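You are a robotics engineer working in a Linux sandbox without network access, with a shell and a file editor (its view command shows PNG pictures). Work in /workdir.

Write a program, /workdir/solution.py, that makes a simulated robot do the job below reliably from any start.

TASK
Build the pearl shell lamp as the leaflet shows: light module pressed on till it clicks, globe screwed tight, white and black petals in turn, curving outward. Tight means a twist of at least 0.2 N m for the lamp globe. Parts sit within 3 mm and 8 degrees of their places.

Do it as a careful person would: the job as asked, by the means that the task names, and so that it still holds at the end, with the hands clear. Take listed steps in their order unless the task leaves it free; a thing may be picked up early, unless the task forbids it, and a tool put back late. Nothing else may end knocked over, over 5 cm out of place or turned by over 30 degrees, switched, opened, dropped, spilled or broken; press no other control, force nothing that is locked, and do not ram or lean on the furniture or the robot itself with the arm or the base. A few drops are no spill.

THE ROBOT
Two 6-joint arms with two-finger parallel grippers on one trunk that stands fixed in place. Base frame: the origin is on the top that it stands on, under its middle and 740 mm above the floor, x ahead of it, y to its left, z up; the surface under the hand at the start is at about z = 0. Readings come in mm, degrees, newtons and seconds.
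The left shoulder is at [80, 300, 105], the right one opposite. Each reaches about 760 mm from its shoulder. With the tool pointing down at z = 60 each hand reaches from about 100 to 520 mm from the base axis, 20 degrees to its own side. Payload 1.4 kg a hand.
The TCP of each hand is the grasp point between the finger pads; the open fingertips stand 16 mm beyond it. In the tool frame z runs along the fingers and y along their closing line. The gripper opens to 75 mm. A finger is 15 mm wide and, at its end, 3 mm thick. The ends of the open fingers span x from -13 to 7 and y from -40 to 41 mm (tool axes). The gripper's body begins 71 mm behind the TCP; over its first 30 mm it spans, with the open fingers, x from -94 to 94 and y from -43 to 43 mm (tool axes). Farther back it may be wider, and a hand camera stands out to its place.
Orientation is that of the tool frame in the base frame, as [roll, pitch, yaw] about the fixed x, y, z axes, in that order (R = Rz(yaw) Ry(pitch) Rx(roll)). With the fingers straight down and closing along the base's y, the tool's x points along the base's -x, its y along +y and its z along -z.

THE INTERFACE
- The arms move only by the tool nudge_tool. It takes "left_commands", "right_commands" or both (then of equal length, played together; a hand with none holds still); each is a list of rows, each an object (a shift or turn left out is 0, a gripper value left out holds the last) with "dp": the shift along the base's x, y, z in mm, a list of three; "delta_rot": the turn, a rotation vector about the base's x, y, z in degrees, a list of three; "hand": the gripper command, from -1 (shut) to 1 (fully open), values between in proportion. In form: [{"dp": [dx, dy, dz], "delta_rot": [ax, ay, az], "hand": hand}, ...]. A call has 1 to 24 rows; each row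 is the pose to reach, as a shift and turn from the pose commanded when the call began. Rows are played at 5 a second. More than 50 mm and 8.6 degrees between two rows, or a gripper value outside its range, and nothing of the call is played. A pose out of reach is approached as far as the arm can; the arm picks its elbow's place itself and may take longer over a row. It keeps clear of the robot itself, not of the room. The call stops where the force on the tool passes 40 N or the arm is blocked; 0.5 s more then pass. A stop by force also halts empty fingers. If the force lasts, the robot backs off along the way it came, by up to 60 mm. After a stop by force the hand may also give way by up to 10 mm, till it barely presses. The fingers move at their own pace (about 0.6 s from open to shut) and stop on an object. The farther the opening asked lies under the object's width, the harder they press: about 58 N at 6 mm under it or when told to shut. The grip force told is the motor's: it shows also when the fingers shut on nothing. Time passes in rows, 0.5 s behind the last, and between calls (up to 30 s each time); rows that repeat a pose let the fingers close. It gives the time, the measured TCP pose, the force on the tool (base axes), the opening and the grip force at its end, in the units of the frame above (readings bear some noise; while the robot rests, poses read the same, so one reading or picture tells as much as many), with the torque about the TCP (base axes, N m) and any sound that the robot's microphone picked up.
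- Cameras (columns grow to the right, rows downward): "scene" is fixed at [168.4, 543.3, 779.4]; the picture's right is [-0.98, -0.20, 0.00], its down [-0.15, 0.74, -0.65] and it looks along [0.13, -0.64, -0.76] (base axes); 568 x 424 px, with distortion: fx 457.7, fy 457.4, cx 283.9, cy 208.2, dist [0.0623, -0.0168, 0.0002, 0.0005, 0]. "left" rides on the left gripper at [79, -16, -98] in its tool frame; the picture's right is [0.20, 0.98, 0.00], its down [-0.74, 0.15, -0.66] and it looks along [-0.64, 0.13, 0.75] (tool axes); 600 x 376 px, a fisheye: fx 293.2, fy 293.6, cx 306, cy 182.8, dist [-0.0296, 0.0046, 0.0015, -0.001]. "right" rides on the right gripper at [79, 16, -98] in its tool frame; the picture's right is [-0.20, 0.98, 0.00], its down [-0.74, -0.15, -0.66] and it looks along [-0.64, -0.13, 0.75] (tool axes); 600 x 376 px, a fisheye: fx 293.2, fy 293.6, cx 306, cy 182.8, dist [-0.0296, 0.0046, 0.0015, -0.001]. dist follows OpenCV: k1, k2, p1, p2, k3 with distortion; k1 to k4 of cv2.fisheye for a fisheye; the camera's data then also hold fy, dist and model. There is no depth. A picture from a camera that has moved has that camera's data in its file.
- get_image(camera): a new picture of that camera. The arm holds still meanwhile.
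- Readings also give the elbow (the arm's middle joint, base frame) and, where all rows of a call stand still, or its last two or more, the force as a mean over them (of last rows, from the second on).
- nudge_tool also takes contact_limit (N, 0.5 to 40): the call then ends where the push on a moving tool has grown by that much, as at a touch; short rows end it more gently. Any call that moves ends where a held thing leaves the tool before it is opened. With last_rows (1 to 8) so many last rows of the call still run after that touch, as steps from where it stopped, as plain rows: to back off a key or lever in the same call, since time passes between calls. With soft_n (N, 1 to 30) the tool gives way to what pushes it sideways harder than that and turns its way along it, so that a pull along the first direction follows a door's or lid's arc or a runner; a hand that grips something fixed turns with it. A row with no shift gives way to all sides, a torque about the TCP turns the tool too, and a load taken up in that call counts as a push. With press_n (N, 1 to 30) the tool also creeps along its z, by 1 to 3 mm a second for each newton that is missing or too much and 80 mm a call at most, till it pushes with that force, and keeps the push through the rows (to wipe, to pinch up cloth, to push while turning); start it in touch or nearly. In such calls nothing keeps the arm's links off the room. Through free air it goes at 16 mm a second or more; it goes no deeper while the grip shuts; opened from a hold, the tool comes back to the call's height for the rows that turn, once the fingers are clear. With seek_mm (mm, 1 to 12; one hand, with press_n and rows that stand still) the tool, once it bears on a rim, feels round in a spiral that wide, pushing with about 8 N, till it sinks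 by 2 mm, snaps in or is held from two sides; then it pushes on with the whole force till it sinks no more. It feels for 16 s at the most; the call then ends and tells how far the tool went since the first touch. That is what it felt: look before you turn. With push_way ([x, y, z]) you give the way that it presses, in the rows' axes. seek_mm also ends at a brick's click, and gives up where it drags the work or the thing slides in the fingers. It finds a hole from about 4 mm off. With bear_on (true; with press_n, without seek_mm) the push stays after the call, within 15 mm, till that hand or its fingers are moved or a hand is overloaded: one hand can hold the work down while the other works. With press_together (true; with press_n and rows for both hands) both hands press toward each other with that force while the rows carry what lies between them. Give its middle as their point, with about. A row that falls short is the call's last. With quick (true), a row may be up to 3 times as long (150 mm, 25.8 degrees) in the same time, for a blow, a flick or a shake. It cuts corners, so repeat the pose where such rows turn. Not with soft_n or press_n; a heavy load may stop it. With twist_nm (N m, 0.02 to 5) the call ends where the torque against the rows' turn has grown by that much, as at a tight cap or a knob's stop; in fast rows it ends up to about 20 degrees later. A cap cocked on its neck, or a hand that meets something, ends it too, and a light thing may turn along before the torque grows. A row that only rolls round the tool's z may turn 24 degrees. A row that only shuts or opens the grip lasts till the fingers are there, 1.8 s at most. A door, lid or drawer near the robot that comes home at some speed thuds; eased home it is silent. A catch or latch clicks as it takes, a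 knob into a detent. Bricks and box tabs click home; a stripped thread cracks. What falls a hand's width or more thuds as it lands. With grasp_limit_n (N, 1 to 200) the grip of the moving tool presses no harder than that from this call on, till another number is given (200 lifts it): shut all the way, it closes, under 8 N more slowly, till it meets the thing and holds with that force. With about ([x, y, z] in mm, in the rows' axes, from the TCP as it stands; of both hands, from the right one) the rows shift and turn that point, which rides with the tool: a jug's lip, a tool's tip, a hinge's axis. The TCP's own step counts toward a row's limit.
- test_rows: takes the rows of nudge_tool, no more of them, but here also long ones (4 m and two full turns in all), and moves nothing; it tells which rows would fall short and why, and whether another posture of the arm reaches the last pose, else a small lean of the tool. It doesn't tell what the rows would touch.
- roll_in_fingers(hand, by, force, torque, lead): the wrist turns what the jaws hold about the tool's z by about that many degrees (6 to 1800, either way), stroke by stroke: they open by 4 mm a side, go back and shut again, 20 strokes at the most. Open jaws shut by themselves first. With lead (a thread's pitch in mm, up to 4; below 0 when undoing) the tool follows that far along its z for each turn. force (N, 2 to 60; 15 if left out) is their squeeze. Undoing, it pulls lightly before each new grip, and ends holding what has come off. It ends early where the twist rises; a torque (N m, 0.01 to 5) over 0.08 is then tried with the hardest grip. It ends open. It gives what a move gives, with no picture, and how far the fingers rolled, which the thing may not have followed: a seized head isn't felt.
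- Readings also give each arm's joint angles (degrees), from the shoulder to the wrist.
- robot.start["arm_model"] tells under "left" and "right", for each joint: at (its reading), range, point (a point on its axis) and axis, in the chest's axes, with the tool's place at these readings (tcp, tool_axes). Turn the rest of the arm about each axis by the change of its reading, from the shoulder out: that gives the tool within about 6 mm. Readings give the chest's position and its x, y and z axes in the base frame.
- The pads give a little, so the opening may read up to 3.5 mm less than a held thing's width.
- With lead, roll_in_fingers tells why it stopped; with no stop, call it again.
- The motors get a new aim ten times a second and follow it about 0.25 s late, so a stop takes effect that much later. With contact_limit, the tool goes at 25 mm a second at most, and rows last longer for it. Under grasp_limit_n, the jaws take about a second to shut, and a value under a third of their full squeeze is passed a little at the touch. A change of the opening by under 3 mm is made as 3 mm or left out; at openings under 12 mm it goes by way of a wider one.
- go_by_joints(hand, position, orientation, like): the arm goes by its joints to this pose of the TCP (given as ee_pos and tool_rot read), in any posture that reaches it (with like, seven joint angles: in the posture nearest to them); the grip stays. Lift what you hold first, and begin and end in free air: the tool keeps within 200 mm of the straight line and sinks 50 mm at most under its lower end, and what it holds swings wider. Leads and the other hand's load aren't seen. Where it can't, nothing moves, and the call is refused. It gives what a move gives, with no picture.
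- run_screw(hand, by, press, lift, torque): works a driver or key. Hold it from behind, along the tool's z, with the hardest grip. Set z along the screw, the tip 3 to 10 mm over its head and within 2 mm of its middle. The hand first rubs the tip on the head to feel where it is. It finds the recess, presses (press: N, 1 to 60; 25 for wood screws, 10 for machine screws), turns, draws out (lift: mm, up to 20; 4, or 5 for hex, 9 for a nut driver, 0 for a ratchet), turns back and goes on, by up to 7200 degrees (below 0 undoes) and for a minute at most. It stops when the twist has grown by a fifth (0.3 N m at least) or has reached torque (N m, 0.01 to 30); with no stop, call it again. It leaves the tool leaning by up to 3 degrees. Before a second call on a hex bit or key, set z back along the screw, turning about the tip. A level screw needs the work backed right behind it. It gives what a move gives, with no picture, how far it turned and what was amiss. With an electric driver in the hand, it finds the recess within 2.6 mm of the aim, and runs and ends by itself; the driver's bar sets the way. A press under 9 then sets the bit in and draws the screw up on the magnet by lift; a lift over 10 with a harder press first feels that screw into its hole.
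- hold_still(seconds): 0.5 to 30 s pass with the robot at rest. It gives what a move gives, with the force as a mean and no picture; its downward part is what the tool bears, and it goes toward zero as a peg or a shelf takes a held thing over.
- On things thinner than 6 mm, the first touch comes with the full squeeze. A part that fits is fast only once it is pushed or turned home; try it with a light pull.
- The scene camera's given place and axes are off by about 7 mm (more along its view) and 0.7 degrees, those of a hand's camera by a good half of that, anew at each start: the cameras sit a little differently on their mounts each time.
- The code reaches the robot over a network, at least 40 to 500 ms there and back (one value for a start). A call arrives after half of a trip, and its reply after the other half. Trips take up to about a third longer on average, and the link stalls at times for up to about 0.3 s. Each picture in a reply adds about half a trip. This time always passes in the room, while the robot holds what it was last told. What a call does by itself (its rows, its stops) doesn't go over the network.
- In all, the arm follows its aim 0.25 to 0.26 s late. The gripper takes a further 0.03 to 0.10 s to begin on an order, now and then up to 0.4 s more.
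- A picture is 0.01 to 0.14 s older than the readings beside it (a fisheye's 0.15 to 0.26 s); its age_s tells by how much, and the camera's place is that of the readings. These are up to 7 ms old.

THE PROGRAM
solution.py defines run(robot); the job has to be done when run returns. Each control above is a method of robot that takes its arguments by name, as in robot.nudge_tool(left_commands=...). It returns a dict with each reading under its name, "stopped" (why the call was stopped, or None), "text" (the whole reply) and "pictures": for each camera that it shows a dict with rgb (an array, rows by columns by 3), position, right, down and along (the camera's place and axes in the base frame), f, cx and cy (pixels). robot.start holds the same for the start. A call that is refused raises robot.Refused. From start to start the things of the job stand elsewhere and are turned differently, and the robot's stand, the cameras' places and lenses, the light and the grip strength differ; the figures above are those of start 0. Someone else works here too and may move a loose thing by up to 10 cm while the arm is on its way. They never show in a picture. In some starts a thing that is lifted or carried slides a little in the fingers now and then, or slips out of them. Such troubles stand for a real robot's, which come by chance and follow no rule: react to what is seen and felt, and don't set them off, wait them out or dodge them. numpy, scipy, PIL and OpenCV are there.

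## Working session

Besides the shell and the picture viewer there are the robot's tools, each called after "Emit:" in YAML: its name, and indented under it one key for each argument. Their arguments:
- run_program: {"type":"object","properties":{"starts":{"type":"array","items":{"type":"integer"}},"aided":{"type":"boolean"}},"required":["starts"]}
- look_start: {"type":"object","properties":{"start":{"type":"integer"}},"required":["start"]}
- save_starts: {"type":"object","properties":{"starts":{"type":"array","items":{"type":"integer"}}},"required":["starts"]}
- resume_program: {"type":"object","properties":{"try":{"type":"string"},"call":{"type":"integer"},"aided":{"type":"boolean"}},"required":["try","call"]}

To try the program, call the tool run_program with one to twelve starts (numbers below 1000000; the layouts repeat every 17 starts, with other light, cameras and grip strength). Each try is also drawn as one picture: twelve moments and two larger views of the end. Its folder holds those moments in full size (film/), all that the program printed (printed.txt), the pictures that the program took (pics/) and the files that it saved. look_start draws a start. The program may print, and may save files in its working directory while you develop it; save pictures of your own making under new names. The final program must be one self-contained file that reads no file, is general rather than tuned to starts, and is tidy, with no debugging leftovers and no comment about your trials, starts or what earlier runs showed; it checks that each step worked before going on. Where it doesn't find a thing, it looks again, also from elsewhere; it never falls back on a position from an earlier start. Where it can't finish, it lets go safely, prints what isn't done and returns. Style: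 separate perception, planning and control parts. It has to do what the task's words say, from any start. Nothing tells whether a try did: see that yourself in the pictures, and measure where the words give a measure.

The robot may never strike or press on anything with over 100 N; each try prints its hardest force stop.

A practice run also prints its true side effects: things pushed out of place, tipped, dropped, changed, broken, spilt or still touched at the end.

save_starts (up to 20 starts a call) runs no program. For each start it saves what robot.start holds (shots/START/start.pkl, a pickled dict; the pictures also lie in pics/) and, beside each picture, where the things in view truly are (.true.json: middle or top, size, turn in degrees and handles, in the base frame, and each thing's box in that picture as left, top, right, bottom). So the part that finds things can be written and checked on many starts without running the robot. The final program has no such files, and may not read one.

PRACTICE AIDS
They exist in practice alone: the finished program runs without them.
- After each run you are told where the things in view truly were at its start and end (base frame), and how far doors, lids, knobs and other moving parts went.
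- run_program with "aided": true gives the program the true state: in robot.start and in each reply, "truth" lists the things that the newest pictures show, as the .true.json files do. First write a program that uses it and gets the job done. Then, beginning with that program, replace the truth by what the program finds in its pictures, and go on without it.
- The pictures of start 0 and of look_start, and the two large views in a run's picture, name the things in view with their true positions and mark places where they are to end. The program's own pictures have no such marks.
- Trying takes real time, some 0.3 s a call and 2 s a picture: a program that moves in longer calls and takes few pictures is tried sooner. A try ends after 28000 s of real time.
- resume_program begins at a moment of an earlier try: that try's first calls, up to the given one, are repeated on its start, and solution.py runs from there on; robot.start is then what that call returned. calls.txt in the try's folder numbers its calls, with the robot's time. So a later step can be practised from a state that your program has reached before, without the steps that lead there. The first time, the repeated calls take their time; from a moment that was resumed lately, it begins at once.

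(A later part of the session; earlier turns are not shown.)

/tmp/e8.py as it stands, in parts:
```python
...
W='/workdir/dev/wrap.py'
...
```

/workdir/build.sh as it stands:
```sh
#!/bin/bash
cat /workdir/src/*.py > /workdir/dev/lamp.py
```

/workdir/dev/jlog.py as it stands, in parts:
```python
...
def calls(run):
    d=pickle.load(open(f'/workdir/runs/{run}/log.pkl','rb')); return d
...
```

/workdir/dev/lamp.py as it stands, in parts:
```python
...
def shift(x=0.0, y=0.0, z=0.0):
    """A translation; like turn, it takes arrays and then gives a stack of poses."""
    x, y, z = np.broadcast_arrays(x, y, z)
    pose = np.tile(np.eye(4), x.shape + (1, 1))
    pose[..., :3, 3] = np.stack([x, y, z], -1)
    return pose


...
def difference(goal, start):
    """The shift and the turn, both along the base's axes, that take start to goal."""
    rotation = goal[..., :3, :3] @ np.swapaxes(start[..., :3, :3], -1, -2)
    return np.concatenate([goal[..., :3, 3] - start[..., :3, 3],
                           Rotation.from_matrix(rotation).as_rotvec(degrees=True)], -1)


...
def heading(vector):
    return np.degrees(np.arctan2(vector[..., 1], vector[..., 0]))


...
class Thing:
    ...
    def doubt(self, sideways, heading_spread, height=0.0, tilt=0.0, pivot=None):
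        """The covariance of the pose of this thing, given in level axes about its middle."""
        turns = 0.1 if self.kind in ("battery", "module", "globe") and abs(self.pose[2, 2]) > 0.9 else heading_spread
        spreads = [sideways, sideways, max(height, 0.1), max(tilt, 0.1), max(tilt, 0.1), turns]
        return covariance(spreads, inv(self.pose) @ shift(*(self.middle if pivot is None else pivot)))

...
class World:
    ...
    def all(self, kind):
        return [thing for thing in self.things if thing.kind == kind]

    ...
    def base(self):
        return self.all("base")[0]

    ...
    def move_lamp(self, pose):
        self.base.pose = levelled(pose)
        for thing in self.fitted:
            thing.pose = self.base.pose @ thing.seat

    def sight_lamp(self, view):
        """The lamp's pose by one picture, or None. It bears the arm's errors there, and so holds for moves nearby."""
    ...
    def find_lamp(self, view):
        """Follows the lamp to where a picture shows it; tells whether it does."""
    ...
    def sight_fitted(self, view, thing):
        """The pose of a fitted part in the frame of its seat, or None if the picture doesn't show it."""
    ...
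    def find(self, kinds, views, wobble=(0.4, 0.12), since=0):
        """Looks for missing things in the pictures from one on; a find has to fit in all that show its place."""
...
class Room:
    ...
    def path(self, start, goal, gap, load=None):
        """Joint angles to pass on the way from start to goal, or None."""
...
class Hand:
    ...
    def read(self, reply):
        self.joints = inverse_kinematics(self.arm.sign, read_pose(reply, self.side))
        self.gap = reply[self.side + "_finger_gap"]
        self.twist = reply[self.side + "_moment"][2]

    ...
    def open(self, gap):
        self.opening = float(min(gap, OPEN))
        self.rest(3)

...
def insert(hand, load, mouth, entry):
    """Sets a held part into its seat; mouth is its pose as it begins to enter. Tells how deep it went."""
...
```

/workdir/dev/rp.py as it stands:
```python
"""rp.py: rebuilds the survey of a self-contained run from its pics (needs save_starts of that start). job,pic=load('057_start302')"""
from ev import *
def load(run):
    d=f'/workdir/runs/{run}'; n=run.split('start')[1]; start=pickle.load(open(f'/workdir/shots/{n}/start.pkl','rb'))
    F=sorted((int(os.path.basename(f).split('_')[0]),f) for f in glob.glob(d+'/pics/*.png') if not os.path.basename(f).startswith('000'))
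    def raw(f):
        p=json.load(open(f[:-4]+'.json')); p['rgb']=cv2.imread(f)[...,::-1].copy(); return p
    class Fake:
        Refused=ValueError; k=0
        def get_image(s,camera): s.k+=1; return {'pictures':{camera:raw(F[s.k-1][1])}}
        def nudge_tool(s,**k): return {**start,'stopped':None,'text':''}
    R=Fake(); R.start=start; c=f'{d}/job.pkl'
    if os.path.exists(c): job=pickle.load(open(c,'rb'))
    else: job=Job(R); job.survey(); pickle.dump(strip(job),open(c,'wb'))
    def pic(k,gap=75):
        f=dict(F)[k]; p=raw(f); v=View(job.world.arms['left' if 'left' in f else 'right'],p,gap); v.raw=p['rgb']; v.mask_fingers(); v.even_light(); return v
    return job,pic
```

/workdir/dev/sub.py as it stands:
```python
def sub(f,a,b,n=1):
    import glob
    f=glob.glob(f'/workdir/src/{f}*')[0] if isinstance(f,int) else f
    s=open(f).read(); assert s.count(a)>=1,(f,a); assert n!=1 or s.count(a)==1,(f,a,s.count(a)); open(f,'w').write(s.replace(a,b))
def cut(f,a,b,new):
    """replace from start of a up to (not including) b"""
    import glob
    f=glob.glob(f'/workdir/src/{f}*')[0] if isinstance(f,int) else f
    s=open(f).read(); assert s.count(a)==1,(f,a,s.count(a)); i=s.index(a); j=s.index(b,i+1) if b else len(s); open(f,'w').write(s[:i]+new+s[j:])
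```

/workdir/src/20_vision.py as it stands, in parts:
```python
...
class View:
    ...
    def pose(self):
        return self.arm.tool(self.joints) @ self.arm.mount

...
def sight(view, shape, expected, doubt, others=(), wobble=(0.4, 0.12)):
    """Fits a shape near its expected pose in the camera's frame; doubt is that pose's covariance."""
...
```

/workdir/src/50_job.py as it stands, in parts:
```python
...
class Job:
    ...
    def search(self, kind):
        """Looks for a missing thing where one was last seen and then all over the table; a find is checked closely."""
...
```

View /workdir/view/a.png

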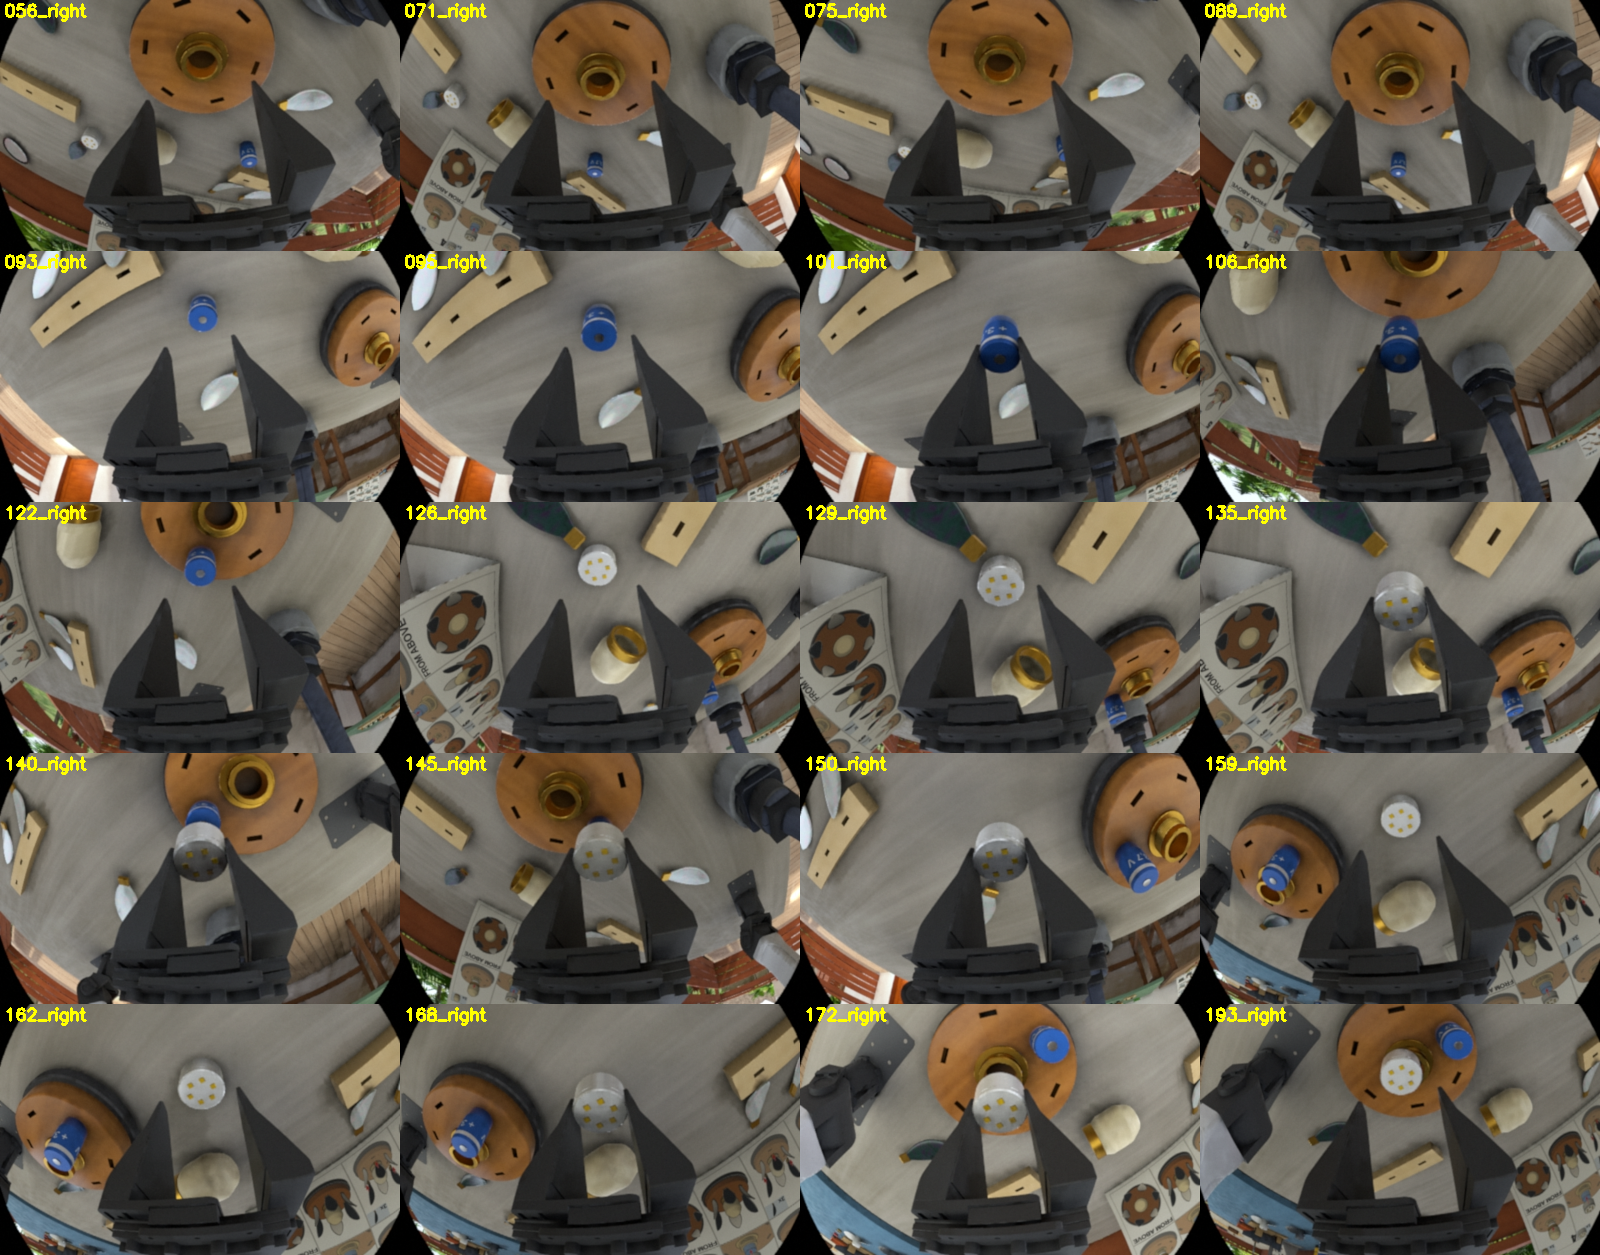

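```bash
cd /workdir; cat src/25_world.py
```

```text
# ---- the things on the table ----

WANTED = {"base": 1, "rack": 2, "globe": 1, "battery": 1, "module": 1, "white petal": 3, "black petal": 3}
BLOBS = {  # material, the height at which it shows, and the least and the most area there
    "rack": (WOOD, 15, 2500, 25000), "globe": (CREAM, 29, 1300, 12000), "battery": (BLUE, 22, 350, 5000),
    "module": (WHITE, 24, 300, 3200), "white petal": (PEARL, 10, 600, 9000), "black petal": (TEAL, 10, 500, 9000)}
LEAFLET_FOOT, LEAFLET_LEAN = 470.0, 0.73  # the leaflet stands behind the parts and leans back
ACROSS = np.arange(-700, 701, 25)  # the places along y at which the free depth of the table is kept
PETAL_RESTS = [  # hollow side up, hollow side down, and leaning on something with the tip or the tab
    shift(z=14) @ turn("x", 109), shift(z=2.5) @ turn("x", 74) @ turn("z", 180),
    shift(z=2.5) @ turn("x", 90), shift(z=22) @ turn("x", 119), shift(z=2.5) @ turn("x", 62) @ turn("z", 180)]


def is_petal(kind):
    return kind.endswith("petal")


def resting_poses(kind):
    """The poses, about the origin, in which a part rests steadily on the table."""
    if is_petal(kind):
        return [shift(0, 50) @ rest for rest in PETAL_RESTS[:2]]
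    shape = SHAPES[kind]
    lying = shift(-shape.middle[2], 0, shape.points[:, 0].max()) @ turn("y", 90)
    return [np.eye(4), lying] + [shift(z=2 * shape.middle[2]) @ turn("x", 180)] * (kind != "globe")


def in_work_area(points):
    x, y = points[..., 0], points[..., 1]
    return (x > 0) & (x < 640) & (abs(y) < 630)


@dataclass(eq=False)
class Thing:
    kind: str
    pose: np.ndarray
    sightings: list = field(default_factory=list)
    seat: np.ndarray = None  # once it is part of the lamp, its pose in the frame of the lamp's base

    def __post_init__(self):
        self.rest = self.pose

    @property
    def shape(self):
        return SHAPES[self.kind]

    @property
    def middle(self):
        return apply(self.pose, self.shape.middle)

    @property
    def evidence(self):
        """How strongly the pictures speak for this thing; one in which it is missing speaks against it."""
        return sum(s.seen * (s.match - 0.5) * 2 for s in self.sightings)

    @property
    def suits_its_colour(self):
        """Whether a petal is as light or as dark as its kind; in single pictures a black one may mirror the light."""
        light = sum(s.seen * s.good * (s.tone + 0.1) for s in self.sightings) > 0
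        return not is_petal(self.kind) or light == (self.kind == "white petal")

    def doubt(self, sideways, heading_spread, height=0.0, tilt=0.0, pivot=None):
        """The covariance of the pose of this thing, given in level axes about its middle."""
        turns = 0.1 if self.kind in ("battery", "module", "globe") and abs(self.pose[2, 2]) > 0.9 else heading_spread
        spreads = [sideways, sideways, max(height, 0.1), max(tilt, 0.1), max(tilt, 0.1), turns]
        return covariance(spreads, inv(self.pose) @ shift(*(self.middle if pivot is None else pivot)))

    def resting(self):
        """The pose in which the thing would rest, and the inverse covariance of its own about that.

        A petal may lean on something at any angle, but mostly touches the table somewhere.
        """
        if not is_petal(self.kind):
            return self.rest, inv(self.doubt(100, 60, 0.2, 0.1))
        points = apply(self.pose, self.shape.points)
        lowest = points[points[:, 2].argmin()]
        if lowest[2] > 6:
            return self.rest, inv(self.doubt(100, 60, 8, 15))
        return shift(z=-lowest[2]) @ self.pose, inv(self.doubt(100, 60, 0.7, 8, lowest))

    def surface(self):
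        """Raises a pose that a picture has put into the table."""
        self.pose = shift(z=max(-apply(self.pose, self.shape.points)[:, 2].min(), 0)) @ self.pose

    def settle(self):
        """Moves the pose to where the sightings agree best."""
        sightings = [s for s in self.sightings if s.good]
        places = [s.arm.tool(s.joints) @ s.arm.mount @ s.pose for s in sightings]
        for width in (1e3, 8, 4, 4) if sightings else ():
            rest, information = self.resting()
            slope = information @ unscrew(inv(self.pose) @ rest)
            for sighting, error in zip(sightings, unscrew(inv(places) @ self.pose)):
                miss = sighting.offset - sighting.weights @ error
                weighted = sighting.weights.T / (1 + miss @ miss / width ** 2)
                information, slope = information + weighted @ sighting.weights, slope + weighted @ miss
            self.pose = self.pose @ screw(np.linalg.solve(information, slope))


@dataclass(eq=False)
class Load:
    """A part in a hand: the fingers' gap on it, its pose in the tool's frame, and that pose's covariance."""

    kind: str
    width: float
    pose: np.ndarray
    doubt: np.ndarray = field(default_factory=lambda: np.zeros((6, 6)))
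    troubles: int = 0  # how many steps have failed with this hold
    astray: bool = False  # whether the other hand has looked for it in vain

    def fills(self, gap):
        return self.width - 3 < gap < self.width + 5

    def slack(self, size):
        """The covariance of a slide and a swing between the pads."""
        return covariance(size * np.array([1, 0.2, 1, 0.4, 1.5, 0.4]), inv(self.pose) @ shift(z=8))

    def best_fit(self, view, camera, search, others, wobble):
        """The part as a picture from this pose in the tool's frame shows it, even if it has swung or slid.

        To its own hand's camera, the near end of the globe mirrors the gripper.
        """
        shape, fits = SHAPES[self.kind], []
        if self.kind == "globe" and not others:
            shape = Ends([shape], self.pose, 8)
        for swing, drop in ((0, 0), (10, 0), (-10, 0), (0, 6), (22, 0), (-22, 0), (38, 0), (-38, 0)):
            guess = inv(camera) @ shift(z=8 + drop) @ turn("y", swing) @ shift(z=-8) @ self.pose
            fits.append(sight(view, shape, guess, search, others, wobble))
            if fits[0].quality > 0.7:
                break
        best = max(fits, key=lambda fit: fit.quality)
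        return best if best.quality > max(fits[0].quality + (0.35 if fits[0].good else 0.2), 0.6) else fits[0]

    def take_in(self, fit, camera, blur):
        miss = fit.offset - fit.weights @ unscrew(inv(camera @ fit.pose) @ self.pose)
        for size in (0.2, 1.5, 8):
            doubt = self.doubt + self.slack(size)
            spread = inv(fit.weights @ (doubt + blur) @ fit.weights.T + np.eye(6))
            if miss @ spread @ miss < 20:
                break
        gain = doubt @ fit.weights.T @ spread
        self.pose, self.doubt = self.pose @ screw(gain @ miss), doubt - gain @ fit.weights @ doubt

    def refine(self, view, camera, others=(), wobble=(0.3, 0.1)):
        """Corrects the pose by a picture taken from this pose in the tool's frame; tells whether the part was seen."""
        search = self.doubt + self.slack(1.5) + covariance(np.repeat(wobble, 3), inv(self.pose) @ camera)
        fit = self.best_fit(view, camera, search, others, wobble)
        if fit.good:
            self.take_in(fit, camera, 0)
        return fit.good

    def follow(self, view, camera, others):
        """The same for a petal in a picture from the other hand, which tells little of its distance."""
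        search, wobble = self.doubt + self.slack(0.7), (0.2, 0.05)
        fit = self.best_fit(view, camera, search, others, wobble)
        move = stray_tab(view, fit.pose, others)
        if move is not None:
            near = inv(inv(search) + np.eye(6) / 4)
            fit = sight(view, SHAPES[self.kind], shift(*move) @ fit.pose, near, others, wobble)
        seen = fit.seen * fit.match > 0.15
        if seen:
            depth = 0.3 * np.r_[(inv(self.pose) @ camera)[:3, 3], 0, 0, 0]
            self.take_in(fit, camera, np.outer(depth, depth))
        return seen

    def swing_like(self, other):
        """Takes on another estimate's turn about the pads."""
        pads = np.array([0, 0, 8.0])
        self.pose = shift(*pads) @ make_pose(np.zeros(3), other.pose[:3, :3]) @ shift(*-apply(inv(self.pose), pads))


class Ends:
    """Shapes at a pose in the tool's frame, of which only the outline beyond some depth along the tool counts."""

    def __init__(self, shapes, pose, depth):
        self.shapes, self.pose, self.depth = shapes, pose, depth
        self.points = self.skin = shapes[0].points[4:]
        self.middle = np.zeros(3)

    def outline(self, eye):
        points, *rest = map(np.concatenate, zip(*(shape.outline(eye) for shape in self.shapes)))
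        return [values[apply(self.pose, points)[:, 2] > self.depth] for values in (points, *rest)]


def slot_of(seat):
    return round(heading(seat[:2, 3]) / 60) % 6


def levelled(pose):
    return shift(*pose[:2, 3]) @ turn("z", heading(pose[:, 0]))


def nearest_turn(pose, like):
    """Of the six poses in which the base looks the same, the one nearest to another."""
    return pose @ turn("z", 60 * round(wrapped(heading(like[:, 0]) - heading(pose[:, 0])) / 60))


def hexagon_pose(view):
    """The base's pose from its ring of slots in one picture, or None."""
    marks = view.on_plane(view.slots[0], BASE_TOP)
    marks = marks[in_work_area(marks)]
    ring = apply(turn("z", np.arange(6) * 60.0), [[SLOT_RING, 0, BASE_TOP]])[:, 0]
    best, fewest = None, 2
    for one, other in itertools.permutations(marks, 2):
        if abs(norm(other - one) - SLOT_RING) < 12:
            pose = shift(*(one + other) / 2) @ turn("z", heading(other - one) - 120) @ shift(*-(ring[0] + ring[1]) / 2)
            misses = norm(apply(pose, ring)[:, None] - marks, axis=2).min(1)
            count = np.sum(np.maximum(1 - (misses / 20) ** 2, 0))
            if count > fewest + 0.3:
                best, fewest = pose, count - 0.3
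    return best


def blob_guesses(view, kind, chances, tumbled, floor):
    """For each patch of a thing's colour in a picture, the poses in which the thing might lie there on a floor."""
    material, height, least, most = BLOBS[kind]
    kin = {PEARL: [WHITE], WHITE: [BRASS, PEARL] if tumbled else [BRASS]}.get(material, [])
    mask = (cv2.blur(chances[..., [material, *kin]].sum(-1), (3, 3)) > 0.5) & (view.free > 0)
    mask = (binary_fill_holes(mask) if material == WHITE else mask).astype(np.uint8)
    count, labels, boxes, _ = cv2.connectedComponentsWithStats(cv2.morphologyEx(mask, cv2.MORPH_OPEN, np.ones((3, 3))))
    eye = view.pose[:3, 3]
    for label in np.flatnonzero((boxes[:, 4] > 60) & (boxes[:, 4] < 40000) & (np.arange(count) > 0)):
        points = view.on_plane(view.camera.grid[labels == label], floor + height)
        areas = norm(points - eye, axis=1) ** 3 / (eye[2] - floor - height) / view.camera.focal.prod()
        centre = np.average(points, 0, areas)
        if not (least < areas.sum() < most and in_work_area(centre)) or norm(centre - eye) > 3 * eye[2]:
            continue
        if material == WHITE and chances[labels == label][:, WHITE].mean() < (0.03 if tumbled else 0.3):
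            continue
        along = np.linalg.eigh(np.cov(points[:, :2].T, aweights=areas))[1][:, 1]
        frame = shift(*centre[:2], floor) @ turn("z", heading(along))
        low, high = np.percentile(apply(inv(frame), points)[:, 0], [0.5, 99.5])
        if kind == "rack":
            poses = [frame @ shift(x) for x in (low + 110, high - 110)]
        elif is_petal(kind):
            poses = [frame @ turn("z", a) @ shift(0, 56) @ rest for a in (90, -90) for rest in PETAL_RESTS]
        elif kind == "module" and tumbled:
            away = unit((centre - eye) * [1, 1, 0])
            poses = [shift(*far * away) @ frame @ rest for far in (0, 7, 14) for rest in resting_poses(kind)[::2]]
        else:
            upright, lying, *upside_down = resting_poses(kind)
            rolled = [turn("z", a) @ shift(-5 * (kind == "globe")) @ lying for a in range(0, 360, 30)]
            rests = rolled + [upright, *upside_down] if tumbled else rolled if kind == "globe" else [upright]
            poses = list(frame @ np.array(rests))
        yield areas.sum() / norm(centre - eye), centre, poses


class World:
    """The arms' calibration and the things that have been found."""

    def __init__(self, start):
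        self.arms = {side: ArmModel(side, start) for side in SIDES}
        self.things = []
        self.loads = dict.fromkeys(SIDES)
        self.mounts = []
        self.free_ahead = np.full(len(ACROSS), LEAFLET_FOOT)
        self.fallen = set()  # the kinds of part that may have tumbled
        self.misses = {side: [] for side in SIDES}  # the places at which a hand has closed on nothing
        self.mishaps = {side: np.zeros((0, 6)) for side in SIDES}  # the postures in which steps have failed
        self.barred = {side: np.zeros((0, 6)) for side in SIDES}  # and those that an arm could not pass

    def all(self, kind):
        return [thing for thing in self.things if thing.kind == kind]

    def loose(self, kind):
        return [thing for thing in self.all(kind) if thing.seat is None]

    @property
    def base(self):
        return self.all("base")[0]

    @property
    def fitted(self):
        return [thing for thing in self.things if thing.seat is not None]

    @property
    def open_slots(self):
        taken = [slot_of(thing.seat) for thing in self.fitted if is_petal(thing.kind)]
        return [slot for slot in range(6) if slot not in taken]

    def move_lamp(self, pose):
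        self.base.pose = levelled(pose)
        for thing in self.fitted:
            thing.pose = self.base.pose @ thing.seat

    def sight_lamp(self, view):
        """The lamp's pose by one picture, or None. It bears the arm's errors there, and so holds for moves nearby."""
        for slack in (3, 8):
            sighting = self.sight(view, self.base, self.base.doubt(slack, slack / 2, 2.0, 1.0))
            enough = 0.2 if sighting.match > 0.78 else 0.28
            if sighting.marks >= 2 or sighting.match > 0.65 and sighting.seen + 0.2 * sighting.marks > enough:
                return view.pose @ sighting.pose
        return None

    def find_lamp(self, view):
        """Follows the lamp to where a picture shows it; tells whether it does."""
        before, pose = self.base.pose, hexagon_pose(view)
        if pose is not None:
            self.move_lamp(nearest_turn(pose, before))
        pose = self.sight_lamp(view)
        self.move_lamp(before if pose is None else pose)
        return pose is not None

    def sight_fitted(self, view, thing):
        """The pose of a fitted part in the frame of its seat, or None if the picture doesn't show it."""
        lamp = self.sight_lamp(view)
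        if lamp is None:
            return None
        kept, thing.pose = thing.pose, lamp @ thing.seat
        sighting = self.sight(view, thing, thing.doubt(1.5, 2, 3, 2.5))
        seat, thing.pose = thing.pose, kept
        return inv(seat) @ view.pose @ sighting.pose if sighting.good else None

    def note_free_table(self):
        """The table is free of the leaflet at least as far ahead as a part has lain nearby."""
        for thing in self.things:
            if thing.evidence > 1:
                ahead = apply(thing.pose, thing.shape.points)[:, 0].max() + 25
                self.free_ahead = np.maximum(self.free_ahead, ahead - abs(ACROSS - thing.middle[1]) / 5)

    def missing(self):
        kinds = [thing.kind for thing in [*self.things, *self.loads.values()] if thing]
        return [kind for kind, count in WANTED.items() if kinds.count(kind) < count]

    def sight(self, view, thing, doubt, **options):
        """Fits a thing in a picture, minding what stands before it."""
        camera = inv(view.pose)
        middle = apply(camera, thing.middle)
        load = self.loads[view.arm.side]
        others = [(SHAPES[load.kind], inv(view.arm.mount) @ load.pose)] if load else []
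        for other in self.things:
            place = apply(camera, other.middle)
            apart = np.radians(angle_between(place, middle))
            if other is not thing and apart < other.shape.radius / norm(place) + thing.shape.radius / norm(middle):
                others.append((other.shape, camera @ other.pose))
        return sight(view, thing.shape, camera @ thing.pose, doubt, others, **options)

    def locate(self, thing, views, slack, wobble=(0.4, 0.12), most=99):
        """Fits a thing in the nearest pictures that show it, and sets its pose from them."""
        ranked = []
        for view in views:
            pose = view.pose
            shown = view.shows(apply(inv(pose) @ thing.pose, thing.shape.points[::3])).mean()
            if shown > 0.3 and norm(thing.middle - pose[:3, 3]) < min(700, 3.5 * pose[2, 3]):
                ranked.append((norm(thing.middle - pose[:3, 3]) / shown, len(ranked), view))
        tilt = 1.5 * slack if is_petal(thing.kind) else 0.2 * slack
        doubt = thing.doubt(slack, 1.5 * slack if thing.kind != "rack" else 0.6 * slack, 0.5 * slack, tilt)
        thing.sightings = [self.sight(view, thing, doubt, wobble=wobble) for *_, view in sorted(ranked)[:most]]
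        thing.settle()

    def find_mount(self, views):
        """Finds where a camera sits from the outline of the fingers before it."""
        arm, fingers = views[0].arm, Ends(finger_shapes(views[0].gap), np.eye(4), -36)
        for spreads in ([4, 0.5], [1.5, 0.4]):
            doubt = covariance(np.repeat(spreads, 3), arm.mount)
            found = [sight(view, fingers, inv(arm.mount), doubt, wobble=(0.3, 0.05)) for view in views]
            self.mounts = [s for s in self.mounts if s.arm is not arm] + [s for s in found if s.good]
            self.calibrate()

    def calibrate(self):
        """Adjusts both arms' models and the things' poses together, so that all sightings agree."""
        things = [thing for thing in self.things if any(s.good for s in thing.sightings)]
        arms, size = list(self.arms.values()), len(ArmModel.SPREAD)
        pairs = [(k, s) for k, thing in enumerate(things) for s in thing.sightings if s.good]
        owners, sightings = zip(*pairs + [(-1, s) for s in self.mounts]) if pairs or self.mounts else ((), ())
        if not sightings:
            return
        owners, joints = np.array(owners), np.array([s.joints for s in sightings])
        undo, weights = inv([s.pose for s in sightings]), np.array([s.weights for s in sightings])
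        offsets, first = np.array([s.offset for s in sightings]), np.array([s.arm is arms[0] for s in sightings])
        starts = np.array([thing.pose for thing in things] + [np.eye(4)])
        rests, holds = zip(*[thing.resting() for thing in things], (np.eye(4), np.eye(6)))
        rests, holds = inv(rests), np.linalg.cholesky(holds).swapaxes(1, 2)

        def misfit(values):
            poses = starts @ screw(values[2 * size:].reshape(-1, 6))
            relative = np.zeros((len(sightings), 4, 4))
            for arm, own, chosen in zip(arms, values[:2 * size].reshape(2, size), (first, ~first)):
                arm.values = own
                in_tool = inv(arm.tool(joints[chosen])) @ poses[owners[chosen]]
                in_tool[owners[chosen] < 0] = np.eye(4)
                relative[chosen] = inv(arm.mount) @ in_tool
            misses = (weights @ unscrew(undo @ relative)[..., None])[..., 0] - offsets
            misses /= (1 + np.sum(misses ** 2, 1, keepdims=True) / 16) ** 0.35
            priors = [(arm.values - arm.EXPECTED) / arm.SPREAD for arm in arms]
            return np.concatenate([misses.ravel(), (holds @ unscrew(rests @ poses)[..., None]).ravel(), *priors])

        values = np.concatenate([arm.values for arm in arms] + [np.zeros(6 * len(starts))])
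        values = least_squares(misfit, values, x_scale="jac", ftol=1e-3, max_nfev=15).x
        misfit(values)
        for thing, step in zip(things, values[2 * size:].reshape(-1, 6)):
            thing.pose = thing.pose @ screw(step)

    def find_base(self, views):
        """Finds the base by its slots, even while the arms are not yet calibrated."""
        found = []
        for view in views:
            pose = hexagon_pose(view)
            if pose is not None:
                guess = Thing("base", pose)
                fit = sight(view, guess.shape, inv(view.pose) @ pose, guess.doubt(8, 4, 15, 4))
                if fit.marks >= 3 and fit.match > 0.5:
                    found.append((fit.marks + fit.match, view.pose @ fit.pose, view))
        if found:
            best = max(found, key=lambda find: find[0])[1]
            base = Thing("base", levelled(best))
            self.things.append(base)
            for _, pose, view in found:
                expected = inv(view.pose) @ nearest_turn(pose, best)
                base.sightings.append(sight(view, base.shape, expected, base.doubt(2, 1, 2, 1)))

    def find(self, kinds, views, wobble=(0.4, 0.12), since=0):
        """Looks for missing things in the pictures from one on; a find has to fit in all that show its place."""
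        patches = {kind: [] for kind in kinds}
        for view in views[since:]:
            chances = beliefs(view.colours(view.rgb))
            for kind in kinds:
                tumbled = kind in self.fallen
                patches[kind] += [(size, centre, poses, view) for floor in (0, BASE_TOP)[:1 + tumbled]
                                  for size, centre, poses in blob_guesses(view, kind, chances, tumbled, floor)
                                  if floor == 0 or norm((centre - self.base.middle)[:2]) < 90]
        for kind in kinds:
            found = []
            for _, centre, poses, view in sorted(patches[kind], key=lambda patch: -patch[0]):
                sure = self.all(kind) + [thing for thing in found if thing.evidence > 1.5]
                if not any(self.covers(thing, centre) for thing in sure):
                    found += self.best_guess(kind, poses, view, views, wobble)
            for thing in sorted(found, key=lambda thing: -thing.evidence):
                if kind in self.missing() and not any(self.same(thing, other) for other in self.things):
                    self.things.append(thing)
        self.note_free_table()

    @staticmethod
    def covers(thing, point):
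        along = apply(inv(thing.pose), point)
        return abs(along[0]) < 110 and abs(along[1]) < 25 if thing.kind == "rack" else (
            norm((point - thing.middle)[:2]) < 22)

    @staticmethod
    def same(thing, other):
        """Whether a find takes the place of another thing."""
        if "rack" in (thing.kind, other.kind):
            return thing.kind == other.kind and World.covers(thing, other.middle)
        inside = norm(apply(other.pose, other.shape.skin) - thing.middle, axis=1).min() < 8
        return norm(thing.middle - other.middle) < 18 or inside and thing.kind in ("battery", "module", "globe")

    def best_guess(self, kind, poses, view, views, wobble):
        guesses = [Thing(kind, pose) for pose in poses]
        guesses.sort(key=lambda guess: -likeness(view, guess))
        for guess in guesses[:4]:
            self.locate(guess, [view], 6, wobble)
        guesses = [guess for guess in guesses[:4] if guess.evidence > 0]
        for guess in guesses:
            for slack in (6, 3):
                self.locate(guess, views, slack, wobble, most=4)
        guesses = [guess for guess in guesses if guess.evidence > 0.4 and guess.suits_its_colour]

        def merit(guess):
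            on_edge = guess.pose[2, 0] ** 2 * is_petal(kind)
            return guess.evidence * (0.5 + likeness(view, guess)) * (1 - 0.5 * on_edge)

        return sorted(guesses, key=merit)[-1:]


def likeness(view, thing):
    """How well the colours in a picture suit a thing in its present pose, each material counting alike."""
    pose, shape = inv(view.pose) @ thing.pose, thing.shape
    faces = shape.facing(inv(pose)[:3, 3]) & (shape.materials != TABLE)
    if not faces.any():
        return 0.0
    materials = shape.materials[faces]
    colours = view.colours(sample(view.rgb, view.camera.project(apply(pose, shape.centres[faces]))[None])[0])
    chances = beliefs(colours, materials)[np.arange(len(materials)), materials]
    return sum(chances[materials == material].mean() for material in set(materials))
```

Emit:
save_starts:
  starts: [512]

```text
shots/512: start.pkl, pics/000_scene.true.json, pics/000_right.true.json, pics/000_left.true.json
```

```bash
cd /workdir; cat > dev/t512.py <<'E'
from rp import *
job,pic=load('075_start512'); W=job.world
print(f1(W.base.pose[:3,3]),heading(W.base.pose[:,0]))
for k in (56,71,75,89): print(k,W.find_lamp(pic(k)),f1(W.base.pose[:3,3]),heading(W.base.pose[:,0]))
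b=W.all('battery')[0]; W.things.remove(b)
for k,gap in ((106,27),(122,47)):
    v=pic(k,gap)
    for slack in (3,8):
        s=W.sight(v,W.base,W.base.doubt(slack,slack/2,2.,1.)); print(k,slack,s.marks,'seen %.2f m %.2f'%(s.seen,s.match),f1(difference(v.pose@s.pose,W.base.pose)))
    r=W.sight_lamp(v)
    if r is not None: W.move_lamp(r)
E
dev/py t512.py; cat runs/06[234]*/out.txt | grep "  lamp " | python3 -c "
import sys,re,collections,numpy as np
D=collections.defaultdict(list)
for l in sys.stdin:
    m=re.search(r'lamp (\w+) slots (\d+) seen (\S+) m (\S+)',l)
    if m: D[m.group(1),min(int(m.group(2)),4)].append((float(m.group(3)),float(m.group(4))))
for k,v in sorted(D.items()):
    v=np.array(v); print(k,len(v),'seen',np.percentile(v[:,0],[0,5,50]).round(2),'match',np.percentile(v[:,1],[0,1,2,5,10,50]).round(2))
"; grep -n "marks" src/20_vision.py
```

```text
[170.5 -77.8 0.1] -71.38688102631743
56 True [168.2 -77.9 0. ] -71.29430380956236
71 True [173.1 -77.3 0. ] -80.41991783939366
75 True [174. -77.6 0. ] -80.6149541767455
89 True [178.3 -77.1 0. ] -87.54667409486696
106 3 2 seen 0.67 m 0.00 [ 3.8 -1.8 1. -0.1 0.4 -0.8]
106 8 2 seen 0.67 m 0.00 [ 4. -1.9 1.1 -0.2 0.2 -0.9]
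122 3 2 seen 0.75 m 0.01 [-0.2 -0.3 1.2 -0.2 0.1 0.4]
122 8 2 seen 0.75 m 0.00 [-0.2 -0.3 1.2 -0.2 0.1 0.4]
('False', 0) 17 seen [0.17 0.2  0.26] match [0.02 0.06 0.11 0.24 0.3  0.77]
('False', 1) 2 seen [0.29 0.29 0.29] match [0.62 0.62 0.62 0.62 0.62 0.62]
('True', 0) 67 seen [0.22 0.31 0.53] match [0.68 0.69 0.7  0.73 0.74 0.84]
('True', 1) 189 seen [0.16 0.24 0.52] match [0.66 0.69 0.72 0.72 0.74 0.84]
('True', 2) 210 seen [0.2  0.31 0.52] match [0.6  0.66 0.66 0.72 0.74 0.84]
('True', 3) 214 seen [0.28 0.38 0.59] match [0.64 0.7  0.72 0.74 0.76 0.85]
('True', 4) 339 seen [0.31 0.45 0.65] match [0.61 0.64 0.65 0.72 0.77 0.84]
181:        """The rays to dark marks on an orange ground, and the marks' areas."""
185:        marks = []
199:            marks.append([left - 4 + np.sum(weight * columns) / size, top - 4 + np.sum(weight * rows) / size, size])
200:        marks = np.reshape(marks, (-1, 3))
201:        return self.camera.rays(marks[:, :2]), marks[:, 2]
205:        """The rays to small yellow marks."""
273:    marks: int = 0  # how many of the base's slots or of the module's lights were found
278:        return max(self.match * min(self.seen / 0.25, 1), min(self.marks / 5, 1))
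361:            sighting.marks = len(np.unique(more[0], axis=0))
362:            weights = np.r_[weights / (1 + min(sighting.marks, 5)), np.full(len(more[0]), 25.0)]
```

```bash
cd /workdir; python3 - <<'E'
import sys; sys.path.insert(0,'dev')
from sub import sub
sub(25,'''            if sighting.marks >= 2 or sighting.match > 0.65 and sighting.seen + 0.2 * sighting.marks > enough:
''','''            by_slots = sighting.marks >= 2 and sighting.match > 0.4
            if by_slots or sighting.match > 0.65 and sighting.seen + 0.2 * sighting.marks > enough:
''')
sub(25,'''        lamp = self.sight_lamp(view)
        if lamp is None:
            return None
        kept,''','''        lamp = self.sight_lamp(view)
        if lamp is None and self.find_lamp(view):
            lamp = self.sight_lamp(view)
        if lamp is None:
            return None
        kept,''')
E
./build.sh; diff versions/075.py dev/lamp.py
cat >> dev/t512.py <<'E'
old=W.base.pose.copy()
print('106',W.sight_lamp(pic(106,27)) is not None,'find',W.find_lamp(pic(106,27)),f1(W.base.pose[:3,3]))
for k,gap in ((122,47),(150,35),(159,54),(193,55)):
    W.move_lamp(old); t=Thing('battery',old@shift(z=40),seat=shift(z=40)); W.things.append(t)
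    r=W.sight_fitted(pic(k,gap),t); print(k,'battery seated?',r is not None,'lamp',f1(W.base.pose[:3,3])); W.things.remove(t)
W.fallen.add('battery'); W.find(['battery'],[pic(122,47),pic(159,54),pic(193,55)]); print([(f1(t.middle),t.evidence) for t in W.all('battery')])
E
dev/py t512.py | tail -7; grep -n -i "stop\|force" runs/075_start519/calls.txt | head -3; python3 - <<'E'
import re
L=[l.split() for l in open('/workdir/runs/075_start519/calls.txt')]
print(len(L)); 
import os; print(sorted(os.listdir('/workdir/runs/075_start519/film')))
E
```

```text
964c964,965
<             if sighting.marks >= 2 or sighting.match > 0.65 and sighting.seen + 0.2 * sighting.marks > enough:
---
>             by_slots = sighting.marks >= 2 and sighting.match > 0.4
>             if by_slots or sighting.match > 0.65 and sighting.seen + 0.2 * sighting.marks > enough:
979a981,982
>         if lamp is None and self.find_lamp(view):
>             lamp = self.sight_lamp(view)
122 8 2 seen 0.75 m 0.00 [ 3.5 -2.1 1.2 -0.2 0.1 -0.4]
106 False find True [ 183.6 -138.6 0. ]
122 battery seated? False lamp [178.3 -77.1 0. ]
150 battery seated? False lamp [178.3 -77.1 0. ]
159 battery seated? False lamp [ 185. -140.3 0. ]
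193 battery seated? False lamp [ 185.4 -139.8 0. ]
[('[185.2 -86.6 60.1]', np.float64(1.4004784602355675))]
848
['00_0s.png', '01_37s.png', '02_106s.png', '03_150s.png', '04_209s.png', '05_294s.png', '06_470s.png', '07_646s.png', '08_798s.png', '09_936s.png', '10_1153s.png', '11_1332s.png']
```

View /workdir/runs/075_start519/film.png

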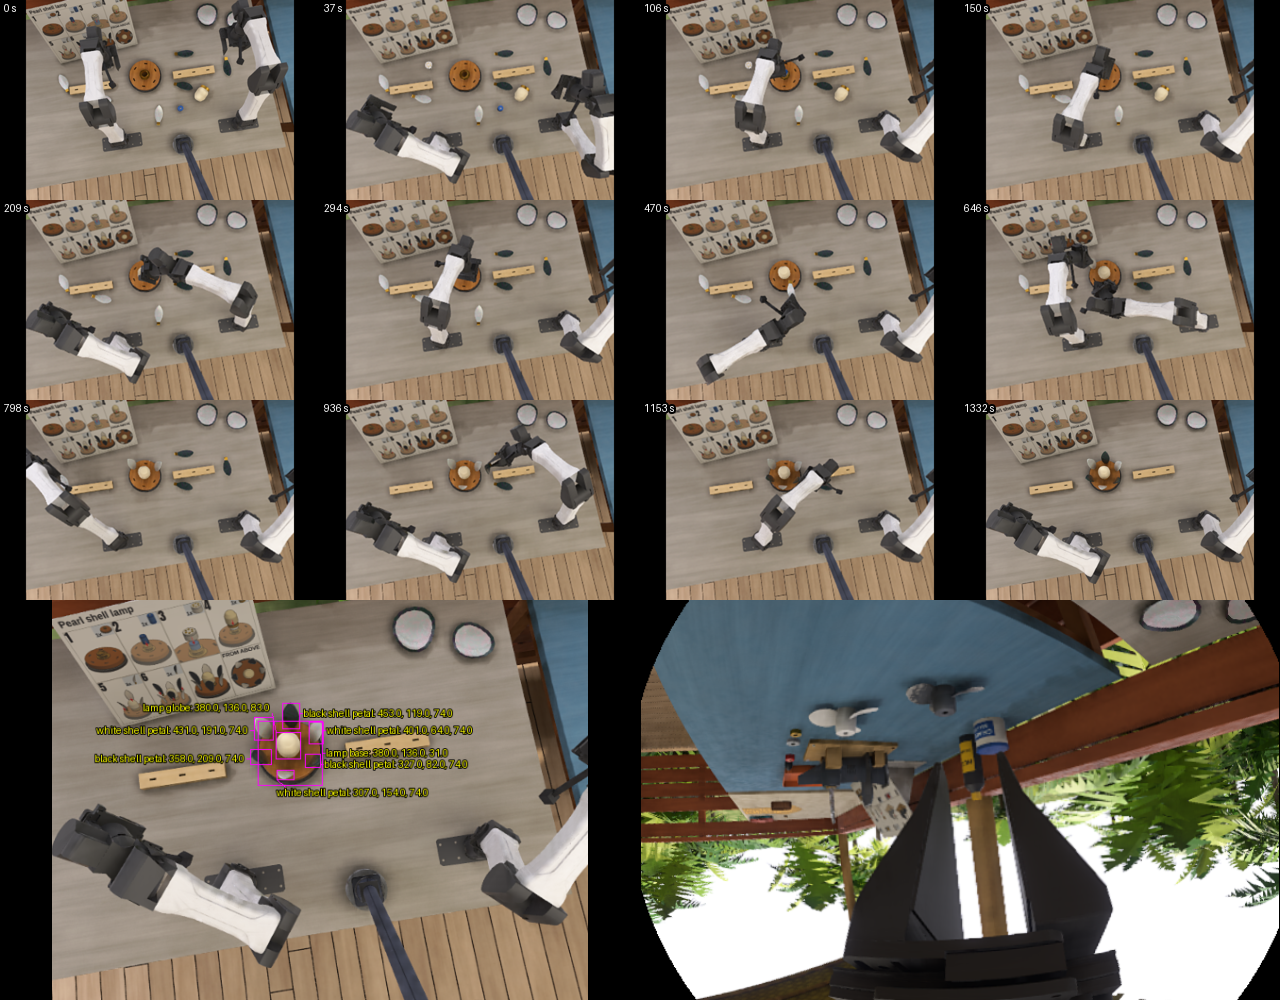

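```bash
cd /workdir; cp dev/lamp.py versions/076.py; cp dev/lamp.py solution.py; python3 -c "import ast;ast.parse(open('solution.py').read())"; awk 'length>120' solution.py | wc -l
```

```text
0
```

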